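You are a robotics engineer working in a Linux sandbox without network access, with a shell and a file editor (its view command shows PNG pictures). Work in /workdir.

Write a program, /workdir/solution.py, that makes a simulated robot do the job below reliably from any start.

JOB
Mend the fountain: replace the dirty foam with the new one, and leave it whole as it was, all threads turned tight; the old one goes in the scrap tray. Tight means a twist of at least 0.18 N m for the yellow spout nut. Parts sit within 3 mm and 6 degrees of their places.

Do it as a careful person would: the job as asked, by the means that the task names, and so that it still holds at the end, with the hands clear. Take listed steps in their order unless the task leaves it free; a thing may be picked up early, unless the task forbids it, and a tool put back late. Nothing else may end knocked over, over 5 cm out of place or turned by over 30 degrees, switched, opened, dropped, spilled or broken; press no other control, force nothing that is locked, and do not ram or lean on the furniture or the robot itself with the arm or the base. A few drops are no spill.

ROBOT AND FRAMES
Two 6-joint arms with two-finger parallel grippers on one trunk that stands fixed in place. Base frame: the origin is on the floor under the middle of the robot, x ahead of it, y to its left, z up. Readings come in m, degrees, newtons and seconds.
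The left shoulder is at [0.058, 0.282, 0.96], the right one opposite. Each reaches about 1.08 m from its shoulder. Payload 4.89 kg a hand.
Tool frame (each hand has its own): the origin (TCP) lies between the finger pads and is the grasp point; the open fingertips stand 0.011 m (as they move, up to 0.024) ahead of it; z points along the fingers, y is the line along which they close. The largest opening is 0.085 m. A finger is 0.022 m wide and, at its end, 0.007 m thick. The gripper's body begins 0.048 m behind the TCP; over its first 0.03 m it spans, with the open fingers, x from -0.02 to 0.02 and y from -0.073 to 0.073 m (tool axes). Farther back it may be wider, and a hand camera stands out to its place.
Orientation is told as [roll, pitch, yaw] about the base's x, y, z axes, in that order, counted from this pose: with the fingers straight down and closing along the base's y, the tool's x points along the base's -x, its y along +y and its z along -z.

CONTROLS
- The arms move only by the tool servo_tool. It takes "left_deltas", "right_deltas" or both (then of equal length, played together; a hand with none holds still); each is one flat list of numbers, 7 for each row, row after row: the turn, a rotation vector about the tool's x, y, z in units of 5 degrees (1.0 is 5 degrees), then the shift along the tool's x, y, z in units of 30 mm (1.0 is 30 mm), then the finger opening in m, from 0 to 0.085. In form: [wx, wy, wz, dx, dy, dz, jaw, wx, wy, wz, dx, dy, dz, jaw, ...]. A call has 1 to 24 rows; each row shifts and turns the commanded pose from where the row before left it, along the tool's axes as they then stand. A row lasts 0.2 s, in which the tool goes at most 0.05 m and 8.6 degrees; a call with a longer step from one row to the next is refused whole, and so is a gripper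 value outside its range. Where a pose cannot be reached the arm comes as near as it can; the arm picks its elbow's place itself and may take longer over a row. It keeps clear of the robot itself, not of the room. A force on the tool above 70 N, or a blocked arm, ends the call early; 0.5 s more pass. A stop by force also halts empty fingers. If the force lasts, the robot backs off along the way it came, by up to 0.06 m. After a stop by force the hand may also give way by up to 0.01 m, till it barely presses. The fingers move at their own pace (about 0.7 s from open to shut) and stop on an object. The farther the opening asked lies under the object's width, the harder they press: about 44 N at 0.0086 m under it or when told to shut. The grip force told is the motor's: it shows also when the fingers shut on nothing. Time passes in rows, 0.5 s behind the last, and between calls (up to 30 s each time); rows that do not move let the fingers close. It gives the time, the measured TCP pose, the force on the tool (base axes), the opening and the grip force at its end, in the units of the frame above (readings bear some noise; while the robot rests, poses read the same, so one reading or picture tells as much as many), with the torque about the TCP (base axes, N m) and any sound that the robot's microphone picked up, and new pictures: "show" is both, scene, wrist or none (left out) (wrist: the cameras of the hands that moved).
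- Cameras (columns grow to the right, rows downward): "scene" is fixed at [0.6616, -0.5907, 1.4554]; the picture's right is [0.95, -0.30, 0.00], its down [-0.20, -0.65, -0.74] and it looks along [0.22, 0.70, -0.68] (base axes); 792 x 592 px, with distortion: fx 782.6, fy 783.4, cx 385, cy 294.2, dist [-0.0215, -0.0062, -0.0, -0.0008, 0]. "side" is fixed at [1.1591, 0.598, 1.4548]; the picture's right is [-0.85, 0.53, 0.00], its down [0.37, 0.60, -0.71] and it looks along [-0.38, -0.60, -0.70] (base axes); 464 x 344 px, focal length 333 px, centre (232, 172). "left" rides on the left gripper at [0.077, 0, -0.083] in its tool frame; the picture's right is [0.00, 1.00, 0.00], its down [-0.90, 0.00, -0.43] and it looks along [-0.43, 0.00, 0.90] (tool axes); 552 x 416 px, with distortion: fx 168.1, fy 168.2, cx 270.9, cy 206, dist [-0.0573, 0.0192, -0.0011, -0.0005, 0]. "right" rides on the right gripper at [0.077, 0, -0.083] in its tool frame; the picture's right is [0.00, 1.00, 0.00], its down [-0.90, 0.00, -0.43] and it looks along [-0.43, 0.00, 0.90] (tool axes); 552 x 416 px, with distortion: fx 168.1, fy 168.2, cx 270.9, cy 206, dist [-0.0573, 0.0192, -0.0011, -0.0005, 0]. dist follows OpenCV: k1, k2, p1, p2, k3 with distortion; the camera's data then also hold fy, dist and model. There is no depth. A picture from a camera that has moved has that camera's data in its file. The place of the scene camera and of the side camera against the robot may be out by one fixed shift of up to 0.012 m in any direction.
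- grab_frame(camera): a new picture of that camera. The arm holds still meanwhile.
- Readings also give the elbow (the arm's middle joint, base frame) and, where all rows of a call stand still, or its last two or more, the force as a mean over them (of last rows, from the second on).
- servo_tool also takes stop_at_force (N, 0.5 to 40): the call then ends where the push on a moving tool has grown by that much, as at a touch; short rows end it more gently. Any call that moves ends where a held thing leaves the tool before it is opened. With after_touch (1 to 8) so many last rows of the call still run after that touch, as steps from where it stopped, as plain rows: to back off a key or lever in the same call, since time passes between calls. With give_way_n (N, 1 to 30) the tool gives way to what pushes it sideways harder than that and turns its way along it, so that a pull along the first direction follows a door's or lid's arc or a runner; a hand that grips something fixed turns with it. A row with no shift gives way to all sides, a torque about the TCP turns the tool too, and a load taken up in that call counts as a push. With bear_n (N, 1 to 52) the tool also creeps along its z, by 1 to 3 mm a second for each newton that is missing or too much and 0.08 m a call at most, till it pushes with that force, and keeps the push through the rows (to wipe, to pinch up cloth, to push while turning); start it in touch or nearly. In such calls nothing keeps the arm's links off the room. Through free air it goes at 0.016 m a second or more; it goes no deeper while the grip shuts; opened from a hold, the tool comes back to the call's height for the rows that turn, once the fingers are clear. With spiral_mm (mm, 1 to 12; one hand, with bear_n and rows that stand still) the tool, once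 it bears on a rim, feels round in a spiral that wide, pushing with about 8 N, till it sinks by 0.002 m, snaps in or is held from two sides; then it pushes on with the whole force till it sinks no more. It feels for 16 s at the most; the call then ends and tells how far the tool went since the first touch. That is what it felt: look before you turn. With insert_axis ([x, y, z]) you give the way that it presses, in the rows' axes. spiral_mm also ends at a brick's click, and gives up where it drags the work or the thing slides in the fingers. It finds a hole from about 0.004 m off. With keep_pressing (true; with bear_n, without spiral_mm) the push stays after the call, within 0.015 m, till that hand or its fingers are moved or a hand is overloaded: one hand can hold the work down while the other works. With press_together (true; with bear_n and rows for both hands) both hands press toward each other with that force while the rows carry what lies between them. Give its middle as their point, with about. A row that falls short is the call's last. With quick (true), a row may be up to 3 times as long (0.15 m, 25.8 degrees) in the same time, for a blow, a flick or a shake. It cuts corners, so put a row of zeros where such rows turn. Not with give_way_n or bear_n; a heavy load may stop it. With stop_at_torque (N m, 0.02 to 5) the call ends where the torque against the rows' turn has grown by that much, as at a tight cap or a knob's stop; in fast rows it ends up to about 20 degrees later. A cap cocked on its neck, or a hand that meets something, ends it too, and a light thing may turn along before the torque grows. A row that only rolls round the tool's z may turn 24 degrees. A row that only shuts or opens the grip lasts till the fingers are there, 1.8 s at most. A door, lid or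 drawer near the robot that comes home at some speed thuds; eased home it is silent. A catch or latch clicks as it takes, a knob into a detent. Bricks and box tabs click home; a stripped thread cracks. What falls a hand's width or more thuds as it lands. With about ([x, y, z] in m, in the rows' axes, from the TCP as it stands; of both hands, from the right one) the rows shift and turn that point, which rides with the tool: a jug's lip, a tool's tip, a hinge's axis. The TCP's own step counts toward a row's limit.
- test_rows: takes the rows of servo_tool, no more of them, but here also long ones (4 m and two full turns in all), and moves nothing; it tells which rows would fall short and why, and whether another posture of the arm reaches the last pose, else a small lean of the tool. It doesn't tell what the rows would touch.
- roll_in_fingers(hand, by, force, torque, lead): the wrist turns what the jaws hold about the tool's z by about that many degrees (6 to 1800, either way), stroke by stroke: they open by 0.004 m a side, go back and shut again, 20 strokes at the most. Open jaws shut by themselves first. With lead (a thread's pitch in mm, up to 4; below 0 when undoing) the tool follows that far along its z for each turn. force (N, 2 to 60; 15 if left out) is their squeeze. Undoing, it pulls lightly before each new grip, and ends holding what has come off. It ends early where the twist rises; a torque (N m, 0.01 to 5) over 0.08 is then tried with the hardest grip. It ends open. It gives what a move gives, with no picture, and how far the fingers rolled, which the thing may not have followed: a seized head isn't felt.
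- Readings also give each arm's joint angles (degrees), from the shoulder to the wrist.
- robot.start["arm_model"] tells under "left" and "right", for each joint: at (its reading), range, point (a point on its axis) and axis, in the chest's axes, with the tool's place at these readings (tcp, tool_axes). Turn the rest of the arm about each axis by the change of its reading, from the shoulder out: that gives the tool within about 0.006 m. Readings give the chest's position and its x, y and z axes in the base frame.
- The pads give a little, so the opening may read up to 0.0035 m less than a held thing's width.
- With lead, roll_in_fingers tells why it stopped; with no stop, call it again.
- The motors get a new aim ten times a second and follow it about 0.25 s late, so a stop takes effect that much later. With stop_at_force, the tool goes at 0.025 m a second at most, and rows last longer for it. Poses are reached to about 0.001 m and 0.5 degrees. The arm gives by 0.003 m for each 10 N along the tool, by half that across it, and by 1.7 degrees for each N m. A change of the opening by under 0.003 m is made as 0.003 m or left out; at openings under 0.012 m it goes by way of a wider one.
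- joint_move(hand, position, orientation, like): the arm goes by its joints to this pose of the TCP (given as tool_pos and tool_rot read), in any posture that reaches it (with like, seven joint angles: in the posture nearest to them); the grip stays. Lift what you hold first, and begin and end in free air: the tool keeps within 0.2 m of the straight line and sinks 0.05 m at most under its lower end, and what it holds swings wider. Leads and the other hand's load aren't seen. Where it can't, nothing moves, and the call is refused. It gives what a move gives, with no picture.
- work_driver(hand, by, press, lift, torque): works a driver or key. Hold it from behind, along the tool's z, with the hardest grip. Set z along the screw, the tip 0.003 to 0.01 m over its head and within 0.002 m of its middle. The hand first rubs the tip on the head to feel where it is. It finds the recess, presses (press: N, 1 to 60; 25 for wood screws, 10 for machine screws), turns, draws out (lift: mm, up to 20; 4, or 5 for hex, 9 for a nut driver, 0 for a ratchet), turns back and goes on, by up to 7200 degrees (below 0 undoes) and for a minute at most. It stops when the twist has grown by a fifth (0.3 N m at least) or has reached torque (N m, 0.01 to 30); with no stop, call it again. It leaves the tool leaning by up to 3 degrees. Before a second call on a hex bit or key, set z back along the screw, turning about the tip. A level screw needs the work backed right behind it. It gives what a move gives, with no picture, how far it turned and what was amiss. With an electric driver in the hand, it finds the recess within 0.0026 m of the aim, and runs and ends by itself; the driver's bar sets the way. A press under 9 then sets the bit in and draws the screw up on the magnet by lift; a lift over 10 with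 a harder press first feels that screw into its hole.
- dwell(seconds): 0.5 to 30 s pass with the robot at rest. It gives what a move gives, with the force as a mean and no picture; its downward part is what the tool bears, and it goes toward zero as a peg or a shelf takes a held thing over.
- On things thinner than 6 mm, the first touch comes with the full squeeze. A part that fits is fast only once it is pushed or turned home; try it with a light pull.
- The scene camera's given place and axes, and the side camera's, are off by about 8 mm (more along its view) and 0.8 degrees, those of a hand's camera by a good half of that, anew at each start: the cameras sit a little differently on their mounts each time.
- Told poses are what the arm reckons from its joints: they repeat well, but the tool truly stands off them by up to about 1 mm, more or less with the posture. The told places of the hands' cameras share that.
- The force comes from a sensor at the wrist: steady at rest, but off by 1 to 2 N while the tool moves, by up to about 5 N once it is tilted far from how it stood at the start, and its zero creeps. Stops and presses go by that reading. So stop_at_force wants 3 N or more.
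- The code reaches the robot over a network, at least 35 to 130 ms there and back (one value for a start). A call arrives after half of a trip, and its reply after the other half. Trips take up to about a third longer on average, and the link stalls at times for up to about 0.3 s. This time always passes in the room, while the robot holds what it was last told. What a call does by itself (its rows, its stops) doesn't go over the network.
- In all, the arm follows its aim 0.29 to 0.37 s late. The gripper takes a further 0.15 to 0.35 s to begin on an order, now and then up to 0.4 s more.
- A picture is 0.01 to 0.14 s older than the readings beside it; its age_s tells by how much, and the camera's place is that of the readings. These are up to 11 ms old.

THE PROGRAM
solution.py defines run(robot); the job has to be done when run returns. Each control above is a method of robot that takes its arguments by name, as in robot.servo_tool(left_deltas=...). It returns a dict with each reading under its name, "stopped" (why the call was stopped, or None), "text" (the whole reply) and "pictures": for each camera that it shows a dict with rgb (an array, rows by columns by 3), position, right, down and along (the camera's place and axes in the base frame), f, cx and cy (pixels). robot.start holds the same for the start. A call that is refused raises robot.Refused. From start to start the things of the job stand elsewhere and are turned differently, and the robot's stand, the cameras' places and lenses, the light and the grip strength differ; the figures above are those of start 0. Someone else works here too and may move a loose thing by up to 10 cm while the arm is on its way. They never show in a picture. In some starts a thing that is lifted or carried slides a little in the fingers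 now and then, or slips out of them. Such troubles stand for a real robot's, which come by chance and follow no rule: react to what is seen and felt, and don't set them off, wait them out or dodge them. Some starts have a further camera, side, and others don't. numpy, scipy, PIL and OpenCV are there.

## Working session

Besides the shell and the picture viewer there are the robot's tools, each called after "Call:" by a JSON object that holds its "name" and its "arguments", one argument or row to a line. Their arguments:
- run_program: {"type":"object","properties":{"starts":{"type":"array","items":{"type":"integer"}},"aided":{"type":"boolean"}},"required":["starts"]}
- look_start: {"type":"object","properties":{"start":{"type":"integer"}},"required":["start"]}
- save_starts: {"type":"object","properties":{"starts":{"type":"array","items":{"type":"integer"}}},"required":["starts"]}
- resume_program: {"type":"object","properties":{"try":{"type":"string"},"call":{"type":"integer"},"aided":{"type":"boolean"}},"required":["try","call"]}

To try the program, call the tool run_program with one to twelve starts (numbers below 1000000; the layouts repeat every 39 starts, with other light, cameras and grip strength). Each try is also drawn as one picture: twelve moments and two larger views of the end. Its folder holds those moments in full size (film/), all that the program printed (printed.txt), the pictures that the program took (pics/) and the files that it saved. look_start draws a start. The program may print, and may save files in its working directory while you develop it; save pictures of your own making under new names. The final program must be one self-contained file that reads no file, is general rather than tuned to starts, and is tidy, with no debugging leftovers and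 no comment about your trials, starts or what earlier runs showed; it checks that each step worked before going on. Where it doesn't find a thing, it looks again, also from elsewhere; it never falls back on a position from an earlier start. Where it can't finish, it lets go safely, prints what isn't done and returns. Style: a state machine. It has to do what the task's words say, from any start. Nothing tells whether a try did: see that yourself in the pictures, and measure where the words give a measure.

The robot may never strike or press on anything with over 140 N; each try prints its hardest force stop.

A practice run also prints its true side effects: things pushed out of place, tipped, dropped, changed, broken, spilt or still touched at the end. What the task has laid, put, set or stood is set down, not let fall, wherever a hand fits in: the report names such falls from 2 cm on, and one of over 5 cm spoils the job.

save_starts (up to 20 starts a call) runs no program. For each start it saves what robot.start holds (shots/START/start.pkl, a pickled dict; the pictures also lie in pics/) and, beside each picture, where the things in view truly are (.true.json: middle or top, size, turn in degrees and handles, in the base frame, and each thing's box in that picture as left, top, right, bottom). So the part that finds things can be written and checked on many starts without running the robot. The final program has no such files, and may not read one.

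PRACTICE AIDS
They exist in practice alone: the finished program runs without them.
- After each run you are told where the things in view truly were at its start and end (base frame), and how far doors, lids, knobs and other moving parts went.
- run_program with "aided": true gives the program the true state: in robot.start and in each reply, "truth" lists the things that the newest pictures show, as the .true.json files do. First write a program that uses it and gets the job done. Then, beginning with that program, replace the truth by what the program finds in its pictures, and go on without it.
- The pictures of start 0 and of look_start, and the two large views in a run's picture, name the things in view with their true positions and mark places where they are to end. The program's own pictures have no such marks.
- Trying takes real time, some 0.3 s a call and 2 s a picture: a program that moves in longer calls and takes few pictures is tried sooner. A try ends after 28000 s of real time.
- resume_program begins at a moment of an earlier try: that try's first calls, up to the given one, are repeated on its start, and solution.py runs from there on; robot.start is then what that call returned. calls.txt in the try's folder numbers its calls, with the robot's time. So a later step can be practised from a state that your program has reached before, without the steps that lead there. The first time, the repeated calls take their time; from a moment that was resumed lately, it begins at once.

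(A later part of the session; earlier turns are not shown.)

```bash
cd /workdir && sed -n 1,330p dev/p/4_job.py
```

```text
# ---------------------------------------------------------------------- the job

SURVEY_POSTS = [(0.78, 0.2, 1.08), (0.72, 0.36, 1.08), (0.70, 0.14, 1.15), (0.84, 0.3, 1.12)]
MIDDLE = np.array([0.85, 0.1, TABLE])
SEARCH_POSTS = [np.array([0.8, y, TABLE]) for y in (0.45, -0.25, 0.1)]
NUDGES = ([0.001 * heading(a) for a in (0, 120, 240, 60, 180, 300)]
          + [0.002 * heading(a) for a in range(20, 1100, 135)] + [np.zeros(3)])
MAX_SETBACKS = 25


class Job:
    """The state machine, and what it knows of the table."""

    def __init__(self, robot):
        self.robot = robot
        self.arms = [Arm(robot, "left"), Arm(robot, "right")]
        self.main = self.arm = self.arms[0]
        self.far_views = {}
        self.map = None
        self.places = {}            # of the bowl, the tray and the parts that are off the pipe
        self.stack = list(WORN)     # the parts on the pipe, from the bottom up
        self.part = None            # the part being worked on
        self.take_anew = False      # whether the part in hand has to be set down and taken again
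        self.stray = None           # waist and axis of a part that has to be rescued
        self.tilt = 0.0             # of the part that was last rescued, towards the hand's yaw
        self.scrapped = False
        self.tight = True

    def run(self):
        state, setbacks = self.survey, 0
        while state:
            try:
                state = state()
            except (Setback, self.robot.Refused) as setback:
                print(f"{state.__name__}: {setback}")
                setbacks += 1
                if state == self.give_up:
                    return
                state = getattr(setback, "then", None) or self.take_stock
                if setbacks >= MAX_SETBACKS:
                    state = self.give_up

    # States

    def survey(self):
        """Find the fountain, the new foam and the tray, from as many posts as it takes."""
        self.far_views = {arm: [] for arm in self.arms}
        for x, y, z in SURVEY_POSTS:
            for arm in self.arms:
                arm.rise()
                arm.point = np.zeros(3)
                arm.move([x, y * arm.sign, z], 0.0, 0.0)
            for arm in self.arms:
                self.far_views[arm].append(arm.look())
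            views = sum(self.far_views.values(), [])
            self.places = {thing: locate(views, thing, MIDDLE, 0.5)
                           for thing in (BOWL, NEW_FOAM, TRAY)}
            missing = [thing.name for thing, place in self.places.items() if place is None]
            if not missing:
                return self.calibrate
        print("Not found:", ", ".join(missing))
        return self.give_up

    def calibrate(self):
        """Look at the fountain from several sides, to learn its axis and the cameras' mounts."""
        top = self.places[BOWL] + 0.18 * UP
        self.main = arm = self.arm = self.nearest_arm(top)
        self.helper.rest()
        arm.point = grasp_point(NUT)
        middle = arm.azimuth(top)
        views = []
        for roll, lean in ((155, LEAN), (MAX_ROLL, 0), (0, 0), (-MAX_ROLL, 0)):
            arm.hover(self.places[BOWL] + 0.16 * UP * (lean > 0), middle + roll * arm.sign, lean)
            views.append(arm.look())
            if len(views) == 1:
                self.find_again(views[0], BOWL)
        place, mount, match = fit_fountain(views, self.places[BOWL], arm.mount, (0.01, 0.01, 0.001))
        if match < 0.6:
            raise Setback("the pictures of the fountain do not agree")
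        self.places[BOWL], arm.mount = place, mount
        _, mount, match = fit_fountain(self.far_views[self.helper], place, self.helper.mount, [1e-4] * 3)
        if match > 0.6:
            self.helper.mount = mount
        for each in self.arms:
            views += self.far_views[each]
        for view in views[:4] + self.far_views[arm]:
            view.set_mount(arm.mount)
        self.map = TableMap(views, self.places)
        return self.decide

    def decide(self):
        """Choose the next part: strip down to the dirty foam, scrap it, build up again."""
        if self.stack != MENDED[:len(self.stack)]:
            self.part = self.stack[-1]
            return self.unscrew if self.part is NUT else self.pick
        if not self.scrapped:
            self.part = OLD_FOAM
            return self.pick
        if self.stack != MENDED:
            self.part = MENDED[len(self.stack)]
            return self.pick
        self.part = NUT
        return self.finish if self.tight else self.screw

    def unscrew(self):
        """Turn the nut, stroke by stroke, until it lifts off."""
        arm = self.use(self.main)
        middle = arm.azimuth(self.places[BOWL])
        self.approach(middle - MAX_ROLL)
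        self.tight = False
        for _ in range(16):
            self.close_fingers()
            turned = arm.goal + UP * PITCH * MAX_ROLL / 180
            arm.move(turned, middle + MAX_ROLL, turn=22)
            before = arm.force[2]
            if arm.feel(turned[2] + 0.004, gently=True) and before - arm.force[2] < 2.5:
                return self.lift
            arm.move(turned)
            self.roll_back(middle - MAX_ROLL)
        raise Setback("the nut does not come off")

    def pick(self):
        """Take the part with the arm that suits it."""
        part = self.part
        if part in self.stack:
            able = [self.main]
        else:
            able = [arm for arm in (self.main, self.helper)
                    if self.best_yaw(arm, self.places[part]) is not None]
        if not able:
            raise Setback(f"the {part.name} stands out of the way", then=self.search)
        if part is OLD_FOAM:
            able.sort(key=lambda arm: self.best_yaw(arm, self.places[TRAY]) is None)
        self.use(able[0])
        self.approach()
        self.close_fingers()
        return self.lift

    def lift(self):
        """Lift the gripped part clear and see how it sits in the fingers."""
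        arm, part = self.arm, self.part
        arm.load, arm.level, self.tilt = part, part.lean, 0.0
        if part in self.stack:
            self.stack.remove(part)
            self.draw_out(CARRY)
        arm.rise()
        self.check_hold(arm.look())
        return self.deliver

    def deliver(self):
        """Choose where the part in hand goes."""
        if self.part is OLD_FOAM:
            reached = self.best_yaw(self.arm, self.places[TRAY]) is not None
            return self.scrap if reached and not self.take_anew else self.park
        due = self.scrapped and self.stack + [self.part] == MENDED[:len(self.stack) + 1]
        return self.mount if due and self.arm is self.main and not self.take_anew else self.park

    def park(self):
        """Stand the part on a free spot where the arm that needs it next can take it."""
        part = self.part
        if part is OLD_FOAM:
            taker = self.nearest_arm(self.places[TRAY])
            side = math.copysign(0.2, self.places[TRAY][1] - self.places[BOWL][1])
        else:
            taker, side = self.main, 0.2 * self.main.sign
        self.set_down(self.free_spot([0.78, self.places[BOWL][1] + side], taker))
        if self.take_anew:
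            return self.search
        self.find_again(self.arm.look(), part)
        return self.decide

    def scrap(self):
        """Stand the dirty foam in the middle of the tray."""
        arm = self.arm
        yaw = self.best_yaw(arm, self.places[TRAY])
        self.watch(TRAY, yaw, aside=0.11)
        if self.take_anew or self.best_yaw(arm, self.places[TRAY]) is None:
            return self.deliver
        self.set_down(self.places[TRAY] + 0.004 * UP)
        self.check_scrapped(arm.look())
        return self.decide

    def mount(self):
        """Thread the part onto the pipe and lower it to its seat."""
        arm, part = self.arm, self.part
        if part is NUT:
            yaw = arm.azimuth(self.places[BOWL]) + MAX_ROLL
        else:
            yaw = self.fountain_yaw()
        self.watch(BOWL, yaw, aside=0.12 if part is DISH else 0.0)
        if self.take_anew:
            return self.deliver
        seat = self.seat(part) + UP * (THREAD if part is NUT else 0.0)
        arm.hover(seat)
        if not self.thread_on(seat):
            self.take_anew = True
            raise Setback(f"the {part.name} does not go down the pipe")
        self.stack.append(part)
        self.places.pop(part, None)
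        if part is NUT:
            return self.screw
        self.let_go()
        self.check_seated(arm.look(), 0.003)
        arm.rise()
        return self.decide

    def screw(self):
        """Run the nut down its thread, then turn it slowly until it is tight."""
        arm = self.use(self.main)
        middle = arm.azimuth(self.places[BOWL])
        if not arm.load:
            self.approach(middle + MAX_ROLL)
            self.close_fingers()
        arm.load = None
        floor = self.seat(NUT)[2]
        slack = twist = peak = tightened = 0.0
        seated = False
        arm.move([*arm.goal[:2], max(arm.goal[2] - 0.001, floor)])
        for _ in range(50):
            yaw, left = arm.yaw, arm.yaw - (middle - MAX_ROLL)
            if left < 2:
                self.roll_back(middle + MAX_ROLL)
                slack = arm.twist
                self.close_fingers()
            elif seated:
                arm.move(yaw=yaw - min(left, 24), turn=1.5, stop_at_torque=max(TIGHT - twist, 0.12))
            else:
                by = min(left, MAX_ROLL)
                lower = [*arm.goal[:2], max(arm.goal[2] - PITCH * by / 360, floor)]
                arm.move(lower, yaw - by, turn=9, stop_at_torque=0.13)
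            twist = slack - arm.twist
            if twist > 0.15 and seated:
                tightened += yaw - arm.yaw
            seated = abs(twist) > 0.08 or (seated and left < 2)
            peak = max(peak, twist)
            if peak > TIGHT or tightened > 50:
                break
        self.let_go()
        place, match = measure(arm.look(), NUT, self.seat(NUT), (1e-4, 1e-4, 0.01))
        arm.rise()
        if peak < 0.8 * TIGHT or match < 0.5 or place[2] > floor + 0.002:
            raise Setback("the nut has not run home", then=self.unscrew)
        self.tight = True
        return self.decide

    def finish(self):
        self.arm.rest()
        print("The fountain is whole and tight, and the dirty foam is in the tray.")

    def take_stock(self):
        """After a setback: get the hand clear, and find out where the part is."""
        arm = self.arm
        if self.map is None:
            return self.survey
        if arm.holds(arm.load):
            arm.rise()
            try:
                self.check_hold(arm.look())
            except Setback:
                self.take_anew = True
            return self.deliver
        self.let_go()
        arm.rise()
        return self.search

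    def search(self):
        """Look for the part on the pipe and on the table, from one post after another."""
        part = self.part
        if part in self.stack:
            self.stack.remove(part)
        self.places.pop(part, None)
        top = -tool_axes(self.arm.yaw, self.tilt)[:, 2]
        posts = [self.arm.place, self.places[BOWL]] + SEARCH_POSTS
        for _ in range(8):
            post = posts.pop(0)
            posts.append(post)
            views = self.look_round(post)
            if locate(views[:1], part, self.seat(part), 0.005) is not None:
                self.stack.append(part)
                return self.decide
            self.stray = find_stray(self.without_lookalikes(views), part, self.map.room > 0, top)
            if self.stray and gap(self.stray[0], post) < 0.07:
                return self.judge
            if self.stray:
                posts.insert(0, self.stray[0])
        print(f"search: the {part.name} is nowhere to be seen")
        return self.give_up

    def judge(self):
        """Go on with the part that was found, if it stands where a hand can take it as usual."""
        part = self.part
        waist, axis = self.stray
        place = np.array([*waist[:2], self.places[BOWL][2]])
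        if part is OLD_FOAM and gap(place, self.places[TRAY]) < 0.035:
            self.scrapped = True
        elif axis[2] < 0.85 or waist[2] - part.waist > place[2] + 0.007:
            raise Setback(f"the {part.name} does not stand on the table", then=self.rescue)
        elif all(self.best_yaw(arm, place) is None for arm in self.arms):
            raise Setback(f"the usual grip cannot get at the {part.name}", then=self.rescue)
        self.places[part] = place
        return self.decide

    def rescue(self):
        """Take a stray part by its waist, to be set down upright or, failing that, on its side."""
        part = self.part
        waist, axis = self.stray
        arm, yaw, lean, turn, self.tilt = self.rescue_grip(waist, axis)
        high = np.array([*waist[:2], CARRY + part.radius + 0.02])
        self.use(arm).rise()
        arm.point, arm.jaw = WAIST, part.width + 0.022
        arm.hover(high, yaw, lean)
        arm.go(waist + UP * (part.radius + 0.025))
        if not arm.feel(waist[2]) and arm.place[2] > waist[2] + 0.008:
            raise Setback(f"something is in the way to the {part.name}")
        self.close_fingers()
        arm.load, arm.level, self.take_anew = part, lean - turn, True
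        self.draw_out(high[2])
        under = part.waist if self.tilt == 0 else part.radius
        arm.point = WAIST - tool_axes(0, arm.level).T @ UP * under
        return self.park

    def give_up(self):
        """Say what is left undone, put down what is held and draw back."""
        undone = [f"the {part.name} is not in place" for part in MENDED if part not in self.stack]
        undone += ["the dirty foam is not in the tray"] * (not self.scrapped)
        undone += ["the spout nut is not tight"] * (not self.tight)
        print("Not done:", "; ".join(undone))
        if self.arm.holds(self.arm.load):
            self.take_anew = True
            self.set_down(self.free_spot(self.arm.place))
```

```bash
cd /workdir && sed -n 331,700p dev/p/4_job.py
```

```text
        self.let_go()
        self.arm.rest()

    # Steps that the states share

    @property
    def helper(self):
        return self.arms[self.arms[0] is self.main]

    def nearest_arm(self, place):
        return min(self.arms, key=lambda arm: arm.posture(place, FINGERS_DOWN)[0])

    def use(self, arm):
        if arm is not self.arm:
            self.arm.rest()
            self.arm = arm
        return arm

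    def seat(self, part):
        return self.places[BOWL] + UP * part.seat

    def find_again(self, view, thing):
        """Update a thing's place from a picture; returns how far that has changed."""
        before = self.places[thing]
        place = locate([view], thing, before, 0.13)
        if place is None:
            raise Setback(f"the {thing.name} is not where it was")
        self.places[thing] = place
        return gap(place, before)

    def watch(self, thing, yaw, aside=0.0):
        """Hover at a thing, `aside` short of it, until a picture shows it where it is thought."""
        arm = self.arm
        for _ in range(4):
            arm.hover(self.places[thing] + aside * heading(yaw), yaw, self.part.lean)
            view = arm.look()
            if arm.load:
                view = view.without(self.check_hold(view))
            if self.find_again(view, thing) < 0.012:
                return view
        raise Setback(f"the {thing.name} does not stay in place")

    def look_round(self, place):
        """Views of a place from above and from two sides; they also check the bowl and the tray."""
        near_main = self.main.posture(place, FINGERS_DOWN)[0] < MAX_STRETCH + 0.1
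        arm = self.use(self.main if near_main else self.nearest_arm(place))
        height = CARRY + self.part.radius
        if arm.goal[2] < height:
            arm.move([*arm.goal[:2], height])
        arm.point, arm.jaw = grasp_point(CAGE), 0.085
        ahead = arm.azimuth(place)
        out = arm.posture(place, tool_axes(ahead + 180, LEAN))[0]
        place = np.array([*place[:2], height]) - heading(ahead) * max(out - MAX_STRETCH + 0.04, 0)
        views = []
        for shift in (0, 0.14 * heading(ahead + 120), 0.14 * heading(ahead - 120)):
            arm.hover(place + shift, ahead + 155 * arm.sign, LEAN)
            views.append(arm.look())
        for thing in (BOWL, TRAY):
            seen = locate(views[:1], thing, self.places[thing], 0.15)
            if seen is not None and gap(seen, self.places[thing]) > 0.01:
                self.places[thing] = seen
        return views

    def without_lookalikes(self, views):
        """The views with the known things that have the part's colour masked out."""
        known = {**self.places, **{thing: self.seat(thing) for thing in (PUMP, PIPE, *self.stack)}}
        for thing, place in known.items():
            if thing.colour == self.part.colour:
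                points = place + outline(thing) * [*[1.4 if thing is TRAY else 1.0] * 2, 1.0]
                views = [view.without(points) for view in views]
        return views

    def approach(self, yaw=None):
        """Bring the open fingers round the part."""
        arm, part = self.arm, self.part
        arm.rise()
        arm.point = grasp_point(part)
        arm.jaw = part.width + 0.022
        self.take_anew = False
        if part in self.stack:
            view = self.watch(BOWL, self.fountain_yaw() if yaw is None else yaw)
            place = self.seat(part)
            seen = locate([view], part, place, 0.005)
            if seen is None:
                raise Setback(f"the {part.name} is not on the pipe")
            if part is NUT and not self.tight:
                place = measure(view, NUT, place, (1e-4, 1e-4, 0.01))[0]
            arm.hover(place)
        else:
            before = self.places[part]
            self.watch(part, self.best_yaw(arm, before))
            if gap(before, self.places[part]) > 0.02:
                raise Setback(f"the {part.name} has been moved", then=self.decide)
            arm.move(self.places[part] + 0.045 * UP)
            if self.find_again(arm.look(), part) > 0.008:
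                raise Setback(f"the {part.name} has been moved", then=self.decide)
            place = self.places[part]
            arm.go(place + 0.04 * UP)
        if not arm.feel(place[2]):
            raise Setback(f"something is in the way to the {part.name}")

    def close_fingers(self):
        arm, part = self.arm, self.part
        if part.soft:
            free_force = arm.force
            # Squeezed any narrower, the foam's bore would clamp the pipe.
            for opening in (0.0375, 0.0385, 0.0395):
                arm.grip(part.width + 0.002)
                arm.grip(opening)
                if arm.width > 0.0365:
                    break
            arm.ease(free_force)
        else:
            arm.grip(part.width - 0.009)
        if not arm.holds(part) or arm.width > part.width + 0.004:
            raise Setback(f"the fingers have missed the {part.name}")

    def draw_out(self, height):
        """Lift the part in hand slowly, and not against any force."""
        if not self.arm.move([*self.arm.goal[:2], height], step=0.005, stop_at_force=12):
            raise Setback(f"the {self.part.name} does not come up freely")

    def let_go(self):
        arm = self.arm
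        arm.load = None
        if self.part:
            arm.grip(max(arm.jaw, self.part.width + (0.012 if self.part.soft else 0.016)))

    def roll_back(self, yaw):
        """Let go of the nut and roll the open hand round its axis for the next stroke."""
        arm = self.arm
        axis = arm.goal
        self.let_go()
        arm.point = np.array([0.0, 0.0, arm.point[2]])
        if gap(arm.goal, axis) > 1e-6:
            arm.move(axis)
        arm.move(yaw=yaw, turn=23)

    def check_hold(self, view):
        """Measure where the part sits in the fingers; returns points that cover it."""
        arm, part = self.arm, self.part
        points = outline(part)
        if part.soft:
            across = arm.rot[:, 1]
            points -= np.outer(points @ across, across) * (1 - arm.width / part.width)
        place, match = measure(view, part, arm.place, (0.01, 0.01, 0.01), points)
        if match < 0.5:
            raise Setback(f"the {part.name} is not in the fingers as it was")
        if abs(place[2] - arm.place[2]) < 0.0035:
            place, _ = measure(view, part, [*place[:2], arm.place[2]], points=points)
        arm.point = arm.rot.T @ (place - arm.pos)
        self.take_anew |= np.linalg.norm(arm.point - grasp_point(part)) > 0.005
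        return place + points

    def set_down(self, spot):
        """Lower the part until it stands on the spot, let go and rise."""
        arm, part = self.arm, self.part
        arm.hover(spot, self.best_yaw(arm, spot, held=True), arm.level)
        if not self.take_anew:
            self.check_hold(arm.look())
        arm.move(spot + UP * (0.07 if self.take_anew else 0.04))
        if arm.feel(spot[2] + 0.006):
            arm.feel(spot[2] - (0.001 if part.soft else 0.004), gently=True)
        self.let_go()
        self.places[part] = np.array([*spot[:2], self.places[BOWL][2]])
        arm.rise()

    def thread_on(self, seat):
        """Lower the part along the pipe, feeling round where it catches; True once it is down."""
        arm, part = self.arm, self.part
        table = self.places[BOWL][2]
        bore = part.height - 0.003 if part is CAGE else 0.0
        shoulder = table + SHOULDER - 0.005 - bore
        end = seat[2] - (0.001 if part.soft else 0.003)
        stages = [(table + PIPE_TOP + 0.004 - bore, False), (shoulder, True),
                  (seat[2] + 0.006, False), (end, True)]
        free_force = arm.force
        for nudge in NUDGES:
            for height, gently in stages:
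                height = max(height, end)
                if height < arm.goal[2] - 1e-4 and not arm.feel(height, gently):
                    break
                if height == shoulder:
                    arm.ease(free_force)
            if arm.place[2] < seat[2] + 0.004:
                return True
            if arm.place[2] < shoulder + 0.001:
                arm.ease(free_force)
            else:
                arm.move(arm.goal + 0.0025 * UP)
                arm.move([*(seat + nudge)[:2], arm.goal[2]])
        return False

    def check_seated(self, view, tolerance):
        seat = self.seat(self.part)
        place, match = measure(view, self.part, seat, (0.01, 0.01, 0.01))
        if match < 0.35 or np.linalg.norm(place - seat) > tolerance + 0.002:
            raise Setback(f"the {self.part.name} is not on its seat")

    def check_scrapped(self, view):
        self.scrapped = locate([view], OLD_FOAM, self.places[TRAY] + 0.004 * UP, 0.035) is not None
        if not self.scrapped:
            raise Setback("the dirty foam is not in the tray")

    # Planning

    def fountain_yaw(self):
        return self.main.azimuth(self.places[BOWL]) + 155 * self.main.sign

    def obstacles(self, place):
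        """Upright tubes (x, y, inner radius, outer radius, top) for the hand to keep off."""
        axis = self.places[BOWL][:2]
        tubes = [(*axis, 0.072, BOWL.radius, 0.025), (*axis, 0.082, BOWL.radius, BOWL.height)]
        for thing in (PUMP, PIPE, *self.stack):
            radius, rim = max(thing.rims)
            tubes += [(*axis, -1, radius, thing.seat + rim),
                      (*axis, -1, thing.width / 2, thing.seat + thing.height)]
        for thing, at in self.places.items():
            if thing not in (BOWL, self.part) and not (thing is TRAY and gap(at, place) < 0.04):
                tubes.append((*at[:2], -1, thing.radius * (1.35 if thing is TRAY else 1), thing.height))
        return np.array(tubes) + [0, 0, 0, 0, TABLE]

    def room(self, arm, pos, yaw, lean, tubes, reserve=0.0):
        """Room of the open hand at a pose, to the things and to the leaflet; -1 if out of reach."""
        axes = tool_axes(yaw, lean)
        stretch, azimuth, _ = max((arm.posture(p, axes) for p in (pos, pos + UP * (CARRY - TABLE))),
                                  key=lambda posture: posture[0])
        if stretch > MAX_STRETCH - reserve or abs(yaw - azimuth) > MAX_ROLL + 5:
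            return -1.0, -1.0
        x, y, z, radius = arm.body(pos, axes, self.part.width + 0.022).T[:, :, None]
        out = np.hypot(x - tubes[:, 0], y - tubes[:, 1])
        beside = np.maximum(np.maximum(out - tubes[:, 3], tubes[:, 2] - out), 0)
        walls = self.map.walls
        return ((np.hypot(beside, np.maximum(z - tubes[:, 4], 0)) - radius).min(),
                (np.hypot(x - walls[:, 0], y - walls[:, 1]) - radius).min(initial=1.0))

    def best_yaw(self, arm, place, margin=0.0, held=False):
        """The best yaw for the usual grip, or the present one, at a place; None if there is none."""
        lean, point = (arm.level, arm.point) if held else (self.part.lean, grasp_point(self.part))
        tubes = self.obstacles(place)
        best, best_room = None, -1.0
        for roll in (155, 140, 125, 110, 95, 80, -155, -140, -125, -110, -95, -80):
            yaw = arm.azimuth(place) + roll * arm.sign
            room = self.room(arm, place - tool_axes(yaw, lean) @ point, yaw, lean, tubes, margin)
            if room[0] >= margin and min(*room, 0.012) > best_room + 0.002:
                best, best_room = yaw, min(*room, 0.012)
        return best

    def rescue_grip(self, waist, axis):
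        """Arm, yaw and lean to take a stray part with, how far to turn it, and its tilt then."""
        tubes = self.obstacles(waist)
        along = math.degrees(math.atan2(axis[1], axis[0]))
        low, high = (-LEAN, LEAN) if self.part is DISH else LEANS
        grips = []
        for arm, off in itertools.product(self.arms, range(0, 360, 15)):
            middle = arm.azimuth(waist)
            yaw = middle + (along + off - middle + 180) % 360 - 180
            tilt = math.degrees(math.atan2(axis @ heading(yaw), axis[2]))
            askew = abs(axis @ heading(yaw + 90))
            if askew > 0.3:     # the fingers can only move it
                turn, left = 0.0, tilt
            else:
                left = 0.0 if abs(tilt) < 105 else math.copysign(90, tilt)
                turn = np.clip(tilt - left, -90, 90)
            for lean in range(LEANS[0], LEANS[1] + 1, 5):
                if low <= lean - turn <= high:
                    room, wall = self.room(arm, waist - tool_axes(yaw, lean) @ WAIST, yaw, lean, tubes)
                    merit = (min(room, wall + 0.015, 0.01) - 0.012 * min(askew, 0.3) / 0.3
                             + 0.002 * (arm is self.main) - 5e-5 * abs(lean - turn / 2 - 10))
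                    if min(room, wall + 0.015) > -0.015:
                        grips.append((merit, (arm, yaw, lean, turn, left)))
        if not grips:
            raise Setback(f"no hand can get at the {self.part.name}", then=self.give_up)
        return max(grips, key=lambda grip: grip[0])[1]

    def free_spot(self, near, taker=None):
        """The bare spot nearest to `near` at which the part can be set down and taken again."""
        for elbow_room in (0.04, 0.02, 0.005):
            own = max(self.part.radius, 0.045) + elbow_room
            spots = self.map.spots(own)
            for x, y, _, radius, _ in self.obstacles(np.zeros(3)):
                spots = spots[np.hypot(spots[:, 0] - x, spots[:, 1] - y) > radius + own]
            for spot in sorted(spots, key=lambda spot: gap(spot, near))[:600]:
                if (self.best_yaw(self.arm, spot, elbow_room / 4, held=True) is not None
                        and (not taker or self.best_yaw(taker, spot, elbow_room / 4) is not None)):
                    return np.array([*spot[:2], self.places[BOWL][2]])
        raise Setback(f"there is no room for the {self.part.name}")


def run(robot):
    Job(robot).run()
```

```bash
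cd /workdir && cat tmp/strays.py && cat dev/exp3.py && cat dev/debug.py && cat tmp/tr.sh && cat tmp/L.py && ls runs | tail -20
```

```text
exec(open('/workdir/tmp/L.py').read())
import os
BY={t.name:t for t in NAMES.values()}
def cases(prefixes):
    out=[]
    for run in sorted(os.listdir('/workdir/runs')):
        if run[:3] not in prefixes: continue
        L=log(run); seen=[]
        for i,e in enumerate(L):
            s=e.get('stray')
            if not s or not s['truth']: continue
            key=(s['part'],tuple(np.round(s['truth']['centre'],2)),tuple(np.round(e['p'],1)))
            if key in seen: continue
            seen.append(key); n=s.get('n',3); out.append((run,i,L[i-n+1:i+1],s))
    return out
def prep(es,s):
    j=Job.__new__(Job); j.part=BY[s['part']]; j.places={BY[k]:v for k,v in es[-1]['places'].items()}; j.stack=[BY[k] for k in s['stack']]
    return j.without_lookalikes([view(e) for e in es]), j.part
if __name__=='__main__':
  _fp=fit_pose; O=[]
  def fit_pose(*a):
    r=_fp(*a); O.append(round(float(r[1]),2)); return r
  for run,i,es,s in cases(sys.argv[1].split(',')):
    if len(sys.argv)>2 and sys.argv[2].strip() not in s['part']: continue
    tr=np.array(s['truth']['centre'])
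    if gap(es[0]['place'],tr)>0.09: continue
    O.clear(); views,part=prep(es,s); t=time.time(); r=find_stray(views,part,s['table'],s['top'])
    tt=s['truth']['tilt']
    if r is None: print(run,i,part.name,None,tt,O); continue
    tilt=np.degrees(np.arccos(r[1][2])); err=abs(tilt-tt) if part in (NUT,CAGE,DISH) else min(abs(tilt-tt),abs(180-tilt-tt))
    e=(r[0]+r[1]*(part.height/2-part.waist)-tr)*1000
    if err>10 or np.abs(e).max()>4 or len(sys.argv)>2: print(run,i,part.name,'tilt %.0f true %d'%(tilt,tt),e,O,'%.1fs'%(time.time()-t))

MAX_SETBACKS = 40
TLIMIT = 2200
BUILD_UP = False
def dropper(name):
    f = getattr(Job, name)
    def g(self):
        arm, part = self.arm, self.part
        if 'rng' not in DBG:
            DBG['rng'] = np.random.default_rng(int(abs(self.robot.start['left_tool_pos'][0] * 1e4 + self.robot.start['right_tool_pos'][1] * 1e5))); DBG['done'] = set()
        rng = DBG['rng']
        key = (part, name == 'mount')
        if key in DBG['done'] or self.take_anew or (BUILD_UP and name != 'mount'): return f(self)
        DBG['done'].add(key); d = heading(rng.uniform(0, 360)); where = 'bowl' if rng.uniform() < 0.5 else 'table'
        if where == 'bowl':
            arm.hover(self.places[BOWL] + d * rng.uniform(0.002, 0.075))
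            arm.load = None; arm.grip(part.width + 0.02)
        else:
            spot = self.free_spot([0.85, self.places[BOWL][1] + 0.22 * self.main.sign])
            arm.hover(spot - 0.03 * d, self.best_yaw(arm, spot), part.lean + rng.uniform(-25, 15))
            arm.load = None; arm.jaw = part.width + 0.02
            try: arm.move(arm.goal + 0.06 * d, step=0.015)
            except Setback: pass
        self.robot.dwell(seconds=1.5)
        arm.look(); t, tilt = true_of(part)
        print('DROP', part.name, where, None if t is None else mm(t - self.places[BOWL]), tilt)
        return self.take_stock
    g.__name__ = name; setattr(Job, name, g)
for _n in ('park', 'scrap', 'mount'): dropper(_n)
_decide = Job.decide
def decide(self):
    if self.scrapped and not BUILD_UP: return None
    return _decide(self)
Job.decide = decide
_give_up = Job.give_up
def give_up(self):
    if self.arm.holds(self.arm.load) or self.part is OLD_FOAM or BUILD_UP or DBG['t'] > TLIMIT or self.part is None: return _give_up(self)
    print('SKIP', self.part.name); self.places[self.part] = np.array([0.3, 0.9, TABLE]); self.take_anew = False
    return self.decide
Job.give_up = give_up
QUIET = True


# ---- DEBUG
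import pickle, traceback
LOG = []
MAX_SETBACKS = 10
TLIMIT = 1300
DBG = dict(t=0.0, state='', job=None, truth=None, err=[])
NAMES = {'new': NEW_FOAM, 'dirty': OLD_FOAM, 'cage': CAGE, 'cartridge': CARTRIDGE, 'dish': DISH, 'nut': NUT, 'bowl': BOWL, 'tray': TRAY}
TRACE = []
def note(*a): TRACE.append('%6.1f #%d ' % (DBG['t'], DBG.get('n', 0)) + ' '.join(str(x) for x in a))
_print = print
def print(*a): note('PRINT', *a); QUIET or _print('%.0f' % DBG['t'], *a)
QUIET = False
def mm(v): return (np.array(v) * 1000).round(1).tolist()
def true_of(thing):
    for t in DBG['truth'] or []:
        if any(k in t['name'] and th is thing for k, th in NAMES.items()):
            c = t.get('centre', t.get('top')); return np.array([c[0], c[1], t['foot_top_z'][0] if 'foot_top_z' in t else .74]), t.get('tilt')
    return None, None
_read = Arm.read
def read(self, reply):
    _read(self, reply); DBG['t'] = reply['time_s']; DBG['n'] = DBG.get('n', -2) + 1
    snd = [l for l in reply['text'].splitlines() if 'sound' in l.lower() or 'heard' in l.lower()]
    if hasattr(self, 'aim'): note('  .', self.side[0], 'at', mm(self.place), 'yaw %.1f' % self.angles[2], 'F', reply[self.side + '_wrist_force'], 'Tz', self.twist, 'w', self.width, self.squeeze, (self.stopped or '')[:60], *snd)
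Arm.read = read
def look(self):
    r = self.robot.grab_frame(camera=self.side); DBG['truth'] = r.get('truth'); job = DBG['job']; DBG['n'] += 1
    pic = dict(r['pictures'][self.side]); rgb = pic.pop('rgb'); pic['png'] = cv2.imencode('.png', rgb)[1]
    LOG.append(dict(tag='%d %s %s' % (len(LOG), DBG['state'], job.part.name.split()[0] if job.part else ''), cam=self.side, pic=pic, p=self.pos, R=self.rot, width=self.width, truth=DBG['truth'], mount=self.mount,
                    load=self.load and self.load.name, place=self.place, t=DBG['t'], places={k.name: v for k, v in job.places.items()}))
    note('  look', len(LOG) - 1)
    return View(r['pictures'][self.side], self.pos, self.rot, self.width, self.mount)
Arm.look = look
_locate = locate
def locate(views, thing, around, span):
    q = _locate(views, thing, around, span); t, tilt = true_of(thing)
    note('  locate', thing.name, None if q is None else mm(q), '' if q is None or t is None else 'err %s tilt %s' % (mm(q - t), tilt)); return q
_hold = Job.check_hold
def check_hold(self, view):
    t, tilt = true_of(self.part)
    try: return _hold(self, view)
    finally: note('  hold', self.part.name, 'slide', mm(self.arm.point - grasp_point(self.part)), '' if t is None else 'err %s tilt %s' % (mm(self.arm.place - t), tilt))
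Job.check_hold = check_hold
_measure = measure
def measure(view, thing, place, spread=(0.01, 0.01, 1e-5), points=None):
    r = _measure(view, thing, place, spread, points)
    if spread[2] == 0.01: note('  measure', thing.name, 'moved', mm(r[0] - place), 'match %.2f' % r[1])
    return r
_ff = fit_fountain
def fit_fountain(*a):
    r = _ff(*a); note('  fountain', mm(r[0]), mm(r[1]), round(r[2], 2)); return r
_fs = find_stray
def find_stray(views, part, table, top):
    r = _fs(views, part, table, top); c = [t for e in LOG[-3:] for t in e['truth'] or [] if any(k in t['name'] and th is part for k, th in NAMES.items())]
    LOG[-1]['stray'] = dict(part=part.name, top=top, result=r, truth=c[0] if c else None, table=table, stack=[t.name for t in DBG['job'].stack])
    mid = None if r is None else r[0] + r[1] * (part.height / 2 - part.waist)
    note('  STRAY', part.name, None if r is None else (mm(mid), 'tilt %.0f' % np.degrees(np.arccos(r[1][2])), 'az %.0f' % np.degrees(np.arctan2(r[1][1], r[1][0]))), 'TRUE', c and (mm(c[0]['centre']), c[0].get('tilt'))); return r
_rg = Job.rescue_grip
def rescue_grip(self, waist, axis):
    r = _rg(self, waist, axis); note('  GRIP', r[0].side, np.round(r[1:])); return r
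Job.rescue_grip = rescue_grip
def wrap(name):
    f = getattr(Job, name)
    def g(self):
        DBG['state'] = name; note('STATE', name, self.part.name if self.part else '', self.arm.side)
        if DBG['t'] > TLIMIT and name != 'give_up': return self.give_up
        return f(self)
    g.__name__ = name; setattr(Job, name, g)
for _n in 'survey calibrate unscrew pick lift park scrap mount screw finish take_stock search give_up judge rescue'.split():
    if hasattr(Job, _n): wrap(_n)
def run(robot):
    try:
        DBG['job'] = job = Job(robot); job.run()
    except Exception:
        _print(traceback.format_exc()[-900:])
    open('trace.txt', 'w').write('\n'.join(TRACE)); pickle.dump(LOG, open('log.pkl', 'wb'))
#!/bin/bash
# summary of a run's traces
for d in $(ls -d /workdir/runs/$1_start* | sort -V); do echo "== $(basename $d)"; grep 'PRINT\|STRAY\|GRIP' $d/trace.txt | sed 's/PRINT //; s/; the commanded.*//; s/stopped in row//; s/ #[0-9]*//; s/\.[0-9]\b//g; s/  */ /g' | cut -c1-${3:-130} | head -${2:-24}; done
import sys,pickle,time,glob
exec(''.join(open(f).read() for f in sorted(glob.glob('/workdir/dev/p/[1-9]_*.py'))))
np.set_printoptions(precision=2,suppress=True,linewidth=200)
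NAMES={'new':NEW_FOAM,'dirty':OLD_FOAM,'cage':CAGE,'cartridge':CARTRIDGE,'dish':DISH,'nut':NUT,'bowl':BOWL,'tray':TRAY}
def true_places(e):
    out={}
    for t in e['truth'] or []:
        for k,th in NAMES.items():
            if k in t['name']:
                c=t.get('centre',t.get('top')); out[th]=np.array([c[0],c[1],t['foot_top_z'][0] if 'foot_top_z' in t else .74])
    return out
def log(run): return pickle.load(open(f'/workdir/runs/{run}/log.pkl','rb'))
def rgb(e): return cv2.imdecode(e['pic']['png'],1)
def view(e,mount=None): return View(dict(e['pic'],rgb=rgb(e)),e['p'],e['R'],e['width'],e['mount'] if mount is None else mount)
def sheet(items,out='/workdir/tmp/a.png',crop=(90,380,130,420),s=1,n=6):
    o=[]
    for e in items:
        im=rgb(e)[:,:,::-1]
        if crop: im=im[crop[0]:crop[1],crop[2]:crop[3]]
        im=cv2.resize(im,None,fx=s,fy=s,interpolation=cv2.INTER_CUBIC); cv2.putText(im,e['tag'],(4,16),0,0.55,(0,0,255),2); o.append(im)
    while len(o)%n: o.append(o[0]*0)
    cv2.imwrite(out,np.vstack([np.hstack(o[i:i+n]) for i in range(0,len(o),n)]))
019_start1507
019_start1608
019_start1709
019_start1810
019_start1911
022_start1002
022_start1017
022_start1709
022_start1810
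022_start1911
022_start2025
022_start2027
022_start2028
022_start2033
023_start0
023_start1
023_start2
023_start3
023_start4
023_start5
```

```bash
cd /workdir/tmp && time python strays.py 023 ' ' 2>&1 | tail -70
```

```text
023_start0 11 spout nut tilt 20 true 11 [-0.47  0.03 -1.84] [0.66] 3.5s
023_start0 14 spout nut tilt 5 true 0 [-0.1   0.34 -2.91] [0.95] 4.0s
023_start0 20 dish tilt 4 true 0 [-0.41  0.98  1.01] [0.83, 0.16, 0.07] 4.2s
023_start0 26 cartridge tilt 78 true 90 [-1.   -2.24  1.16] [0.59, 0.06, 0.07, 0.03] 6.1s
023_start1 14 spout nut tilt 83 true 90 [-0.57 -0.42 -0.78] [0.9] 3.4s
023_start1 17 spout nut tilt 5 true 0 [-0.7  -0.79 -0.63] [0.95] 3.6s
023_start1 23 dish tilt 1 true 0 [ 0.91 -1.19  1.03] [0.83, 0.12, 0.13] 4.8s
023_start1 29 cartridge tilt 86 true 90 [-1.09  1.62 -1.48] [0.67, 0.06, 0.0, 0.08] 7.3s
023_start1 32 cartridge tilt 13 true 0 [-0.84 -0.59  0.88] [0.9, 0.03, 0.06, 0.07] 6.5s
023_start1 41 cage tilt 9 true 0 [-0.07 -1.41  1.94] [0.84, 0.07, 0.1, 0.1] 6.7s
023_start1 47 dirty foam tilt 50 true 25 [ 1.88 -0.54 -3.5 ] [0.68, 0.12, 0.09, 0.11] 4.5s
023_start1 50 dirty foam tilt 5 true 0 [ 0.02  0.45 -1.09] [0.91, 0.1, 0.19] 3.9s
023_start2 11 spout nut tilt 2 true 0 [ 0.64 -0.34 -1.11] [0.86] 3.0s
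023_start2 14 spout nut tilt 7 true 0 [-0.64 -0.44 -1.19] [0.92] 3.5s
023_start2 20 dish None 76 [0.34]
023_start2 26 dish None 76 [0.16]
023_start2 95 cartridge tilt 86 true 90 [ 0.47 -1.7   1.71] [0.27, 0.62, 0.05, 0.06] 5.5s
023_start2 100 cage tilt 9 true 0 [-0.57 -1.37  2.86] [0.86, 0.08, 0.28, 0.05] 5.2s
023_start3 14 spout nut tilt 24 true 126 [-0.73  3.05  2.91] [0.81] 2.7s
023_start3 17 spout nut tilt 87 true 90 [ 0.59  1.33 -2.53] [0.91] 2.8s
023_start3 26 dish tilt 5 true 0 [-1.46  2.46  1.98] [0.66] 2.0s
023_start3 32 cartridge tilt 86 true 90 [-0.28  0.77 -0.56] [0.47, 0.0, 0.04, 0.03] 6.4s
023_start4 11 spout nut tilt 21 true 20 [-0.03 -0.49 -0.89] [0.86] 2.1s
023_start4 14 spout nut tilt 5 true 0 [-0.27  0.53 -1.98] [0.95] 1.9s
023_start4 20 dish tilt 3 true 0 [-0.86 -1.43  0.94] [0.84, 0.07] 1.8s
023_start4 26 cartridge tilt 52 true 53 [ 0.07  0.95 -0.27] [0.72, 0.09, 0.06, 0.06] 4.0s
023_start4 29 cartridge tilt 13 true 0 [ 0.03 -0.15  0.66] [0.94, 0.3, 0.16, 0.0] 5.0s
023_start4 35 cage tilt 59 true 120 [ 0.01 -0.16 -0.29] [0.8, 0.04, 0.07] 5.0s
023_start4 38 cage tilt 177 true 180 [-0.2  -0.91  1.71] [0.83, 0.08, 0.12, 0.28] 4.3s
023_start4 41 cage tilt 91 true 90 [-0.59 -0.33 -1.54] [0.93, 0.05, 0.08, 0.27] 3.6s
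023_start4 54 dirty foam tilt 16 true 16 [-0.12  0.3  -1.57] [0.75, 0.0, 0.04, 0.19] 4.4s
023_start4 66 dirty foam tilt 87 true 90 [ 0.04 -1.55 -5.1 ] [0.7, 0.09, 0.1, 0.1] 5.1s
023_start4 102 dirty foam tilt 4 true 0 [-0.08 -0.87 -1.43] [0.89, 0.09, 0.12, 0.03] 5.0s
023_start5 11 spout nut tilt 1 true 0 [ 0.02  0.24 -1.47] [0.95] 3.3s
023_start5 17 dish None 0 [0.38]
023_start5 20 dish tilt 3 true 0 [-0.03 -0.66  0.41] [0.75, 0.1] 2.8s
023_start5 26 cartridge tilt 40 true 140 [0.17 0.65 0.93] [0.7, 0.26, 0.04, 0.05] 4.3s
023_start5 89 cage tilt 56 true 127 [-0.44  0.21 -1.32] [0.59, 0.28, 0.37, 0.04] 5.2s
023_start5 95 dirty foam tilt 90 true 90 [ 0.2   1.72 -0.75] [0.61, 0.06, 0.06] 3.8s
023_start5 98 dirty foam tilt 87 true 90 [ 1.54 -0.69 -4.75] [0.73, 0.05, 0.06] 4.4s
real	2m48.386s
user	4m14.266s
sys	0m8.349s
```

```bash
cd /workdir && tmp/tr.sh 023 30 110 | head -150
```

```text
== 023_start0
 130 DROP spout nut bowl [-4, -30, 91] 11
 145 STRAY spout nut ([752, 26, 847], 'tilt 4', 'az 77') TRUE ([753, 28, 849], 11)
 145 judge: the spout nut does not stand on the table
 145 GRIP left [77. 10. 4. 0.]
 186 STRAY spout nut ([785, 255, 752], 'tilt 3', 'az 85') TRUE ([785, 255, 755], 0)
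 208 DROP dish table [136, 248, 0] 0
 220 STRAY dish ([893, 307, 755], 'tilt 3', 'az 141') TRUE ([894, 307, 755], 0)
 243 DROP cartridge bowl [19, 47, 0] 90
 257 STRAY cartridge ([776, 103, 773], 'tilt 79', 'az -123') TRUE ([777, 106, 773], 90)
 257 judge: the cartridge does not stand on the table
 257 GRIP left [-123. 55. 79. 0.]
 277 rescue: the left arm falls short
 302 STRAY cartridge ([776, 103, 772], 'tilt 77', 'az -122') TRUE ([777, 106, 773], 90)
 302 judge: the cartridge does not stand on the table
 302 GRIP left [-122. 55. 77. 0.]
 322 rescue: the left arm falls short
 348 STRAY cartridge ([777, 105, 774], 'tilt 88', 'az 60') TRUE ([777, 106, 773], 90)
 348 judge: the cartridge does not stand on the table
 348 GRIP left [-120. -35. -88. 0.]
 371 rescue: something is in the way to the cartridge
 395 STRAY cartridge ([776, 103, 772], 'tilt 77', 'az -122') TRUE ([777, 106, 773], 90)
 395 judge: the cartridge does not stand on the table
 395 GRIP left [ 88. -5. 0. -76.]
 408 rescue: something is in the way to the cartridge
 423 STRAY cartridge ([776, 103, 772], 'tilt 78', 'az -122') TRUE ([777, 106, 773], 90)
 423 judge: the cartridge does not stand on the table
 423 GRIP left [-122. 55. 78. 0.]
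 443 rescue: the left arm falls short
 468 STRAY cartridge ([777, 106, 773], 'tilt 88', 'az 60') TRUE ([778, 106, 773], 90)
 468 judge: the cartridge does not stand on the table
== 023_start1
 133 DROP spout nut table [-151, 220, -5] 90
 148 STRAY spout nut ([715, 505, 758], 'tilt 26', 'az -166') TRUE ([715, 507, 755], 90)
 159 STRAY spout nut ([714, 506, 756], 'tilt 45', 'az -168') TRUE ([715, 507, 755], 90)
 159 judge: the spout nut does not stand on the table
 159 GRIP left [ 12. -15. -45. 0.]
 208 STRAY spout nut ([771, 482, 754], 'tilt 5', 'az -140') TRUE ([772, 483, 755], 0)
 229 DROP dish table [16, 245, -0] 0
 243 STRAY dish ([885, 530, 756], 'tilt 2', 'az -42') TRUE ([884, 532, 755], 0)
 270 DROP cartridge table [-131, 347, -11] 90
 282 STRAY cartridge ([735, 635, 763], 'tilt 86', 'az 115') TRUE ([736, 634, 765], 90)
 282 judge: the cartridge does not stand on the table
 282 GRIP left [-65. -35. -86. 0.]
 349 STRAY cartridge ([738, 584, 751], 'tilt 3', 'az 81') TRUE ([739, 585, 751], 0)
 379 DROP cage table [-142, 373, -0] 0
 393 STRAY cage ([725, 658, 758], 'tilt 4', 'az 67') TRUE ([725, 660, 757], 0)
 405 STRAY cage ([725, 659, 758], 'tilt 3', 'az 42') TRUE ([725, 660, 757], 0)
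 436 DROP dirty foam bowl [-47, 25, 6] 25
 448 STRAY dirty foam ([821, 311, 766], 'tilt 49', 'az -27') TRUE ([820, 312, 770], 25)
 448 judge: the dirty foam does not stand on the table
 448 GRIP left [153. -5. -49. 0.]
 494 STRAY dirty foam ([711, 194, 752], 'tilt 6', 'az -159') TRUE ([711, 194, 754], 0)
== 023_start2
 127 DROP spout nut bowl [40, 33, 100] 0
 138 STRAY spout nut ([894, 196, 854], 'tilt 5', 'az 92') TRUE ([894, 197, 856], 0)
 138 judge: the spout nut does not stand on the table
 138 GRIP left [92. 10. 5. 0.]
 179 STRAY spout nut ([786, 359, 754], 'tilt 7', 'az 30') TRUE ([786, 360, 755], 0)
 198 DROP dish bowl [39, -21, -20] 76
 212 STRAY dish None TRUE ([893, 142, 803], 76)
 223 STRAY dish ([889, 142, 806], 'tilt 73', 'az -35') TRUE ([893, 142, 803], 76)
 223 judge: the dish does not stand on the table
 223 GRIP left [-5. -5. 0. 70.]
 236 rescue: something is in the way to the dish
 243 search: the left arm falls short
 246 search: the left arm falls short
 251 search: the left arm falls short
 264 STRAY dish ([891, 140, 803], 'tilt 71', 'az -36') TRUE ([893, 141, 803], 76)
 264 judge: the dish does not stand on the table
 264 GRIP left [-6. -5. 0. 69.]
 277 rescue: something is in the way to the dish
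 283 search: the left arm falls short
 287 search: the left arm falls short
 300 STRAY dish None TRUE ([893, 141, 803], 76)
 312 STRAY dish None TRUE ([893, 141, 803], 76)
 324 STRAY dish ([878, 150, 803], 'tilt 73', 'az -36') TRUE ([893, 141, 803], 76)
 337 STRAY dish None TRUE ([893, 141, 803], 76)
 349 STRAY dish None TRUE ([893, 141, 803], 76)
 363 STRAY dish None TRUE ([893, 141, 803], 76)
 376 STRAY dish None TRUE ([893, 141, 803], 76)
 388 STRAY dish ([889, 142, 805], 'tilt 73', 'az -35') TRUE ([893, 141, 803], 76)
 388 judge: the dish does not stand on the table
 388 GRIP left [-5. -5. 0. 71.]
== 023_start3
 150 DROP spout nut table [71, -222, -7] 126
 163 STRAY spout nut ([915, -250, 754], 'tilt 133', 'az -62') TRUE ([913, -251, 758], 126)
 176 STRAY spout nut ([913, -249, 754], 'tilt 137', 'az -68') TRUE ([913, -251, 758], 126)
 176 judge: the spout nut does not stand on the table
 176 GRIP right [112. -10. -47. -90.]
 241 STRAY spout nut ([722, -164, 759], 'tilt 22', 'az -165') TRUE ([727, -163, 755], 90)
 261 DROP dish bowl [-99, 104, -0] 0
 275 STRAY dish ([741, 77, 757], 'tilt 3', 'az 118') TRUE ([742, 76, 755], 0)
 288 STRAY dish ([740, 78, 757], 'tilt 5', 'az 145') TRUE ([742, 76, 755], 0)
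 309 DROP cartridge bowl [30, -50, -0] 90
 320 STRAY cartridge ([871, -78, 772], 'tilt 86', 'az 131') TRUE ([872, -79, 773], 90)
 320 judge: the cartridge does not stand on the table
 320 GRIP right [-124. 55. 0. -73.]
 331 rescue: something is in the way to the cartridge
 343 STRAY cartridge ([872, -79, 771], 'tilt 85', 'az 130') TRUE ([872, -79, 773], 90)
 343 judge: the cartridge does not stand on the table
 343 GRIP right [-110. 10. 0. -80.]
 354 rescue: something is in the way to the cartridge
 367 STRAY cartridge ([871, -78, 772], 'tilt 88', 'az 132') TRUE ([872, -79, 773], 90)
 367 judge: the cartridge does not stand on the table
 367 GRIP right [-123. 55. 0. -84.]
 378 rescue: something is in the way to the cartridge
 392 STRAY cartridge ([870, -77, 772], 'tilt 82', 'az 131') TRUE ([872, -79, 773], 90)
 392 judge: the cartridge does not stand on the table
 392 GRIP right [-124. 55. 0. -62.]
 402 rescue: something is in the way to the cartridge
 415 STRAY cartridge ([871, -77, 771], 'tilt 84', 'az 132') TRUE ([872, -79, 773], 90)
 415 judge: the cartridge does not stand on the table
 415 GRIP right [-123. 55. 0. -67.]
 426 rescue: something is in the way to the cartridge
== 023_start4
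 133 DROP spout nut bowl [-25, 29, 91] 20
 148 STRAY spout nut ([882, 231, 850], 'tilt 21', 'az -48') TRUE ([883, 232, 851], 20)
 148 judge: the spout nut does not stand on the table
 148 GRIP left [132. 0. -21. 0.]
 188 STRAY spout nut ([786, 404, 753], 'tilt 0', 'az 28') TRUE ([786, 404, 755], 0)
 210 DROP dish table [-15, 248, -0] 0
 224 STRAY dish ([892, 450, 756], 'tilt 3', 'az -137') TRUE ([893, 452, 755], 0)
 247 DROP cartridge bowl [-36, -36, 1] 53
 259 STRAY cartridge ([872, 167, 773], 'tilt 53', 'az -140') TRUE ([872, 167, 774], 53)
 259 judge: the cartridge does not stand on the table
 259 GRIP left [ 40. -15. -53. 0.]
 309 STRAY cartridge ([757, 300, 751], 'tilt 16', 'az 3') TRUE ([757, 300, 751], 0)
 337 DROP cage bowl [-35, 43, 5] 120
 351 STRAY cage ([873, 246, 784], 'tilt 59', 'az -50') TRUE ([873, 247, 785], 120)
 351 judge: the cage does not stand on the table
 351 GRIP left [130. -5. -59. 0.]
 397 STRAY cage ([754, 510, 758], 'tilt 177', 'az 171') TRUE ([755, 511, 757], 180)
 397 judge: the cage does not stand on the table
 397 GRIP left [171. 55. 87. 90.]
 445 STRAY cage ([757, 511, 765], 'tilt 90', 'az 173') TRUE ([758, 512, 767], 90)
 445 judge: the cage does not stand on the table
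 445 GRIP left [173. 55. 90. 0.]
 514 STRAY cage ([756, 510, 757], 'tilt 2', 'az 26') TRUE ([756, 511, 757], 0)
 536 pick: the left arm stopped: 1 (left hand): the held thing left the tool
 577 DROP dirty foam bowl [-47, 20, 6] 16
 589 STRAY dirty foam ([860, 224, 765], 'tilt 15', 'az -93') TRUE ([861, 224, 767], 16)
 589 judge: the dirty foam does not stand on the table
 589 GRIP left [ 87. 0. -15. 0.]
 599 rescue: something is in the way to the dirty foam
 614 STRAY dirty foam ([860, 224, 765], 'tilt 16', 'az -93') TRUE ([861, 224, 767], 16)
== 023_start5
 134 DROP spout nut table [-27, 207, -0] 0
 146 STRAY spout nut ([859, 442, 753], 'tilt 1', 'az 76') TRUE ([859, 442, 755], 0)
 166 DROP dish bowl [82, 18, 56] 0
```

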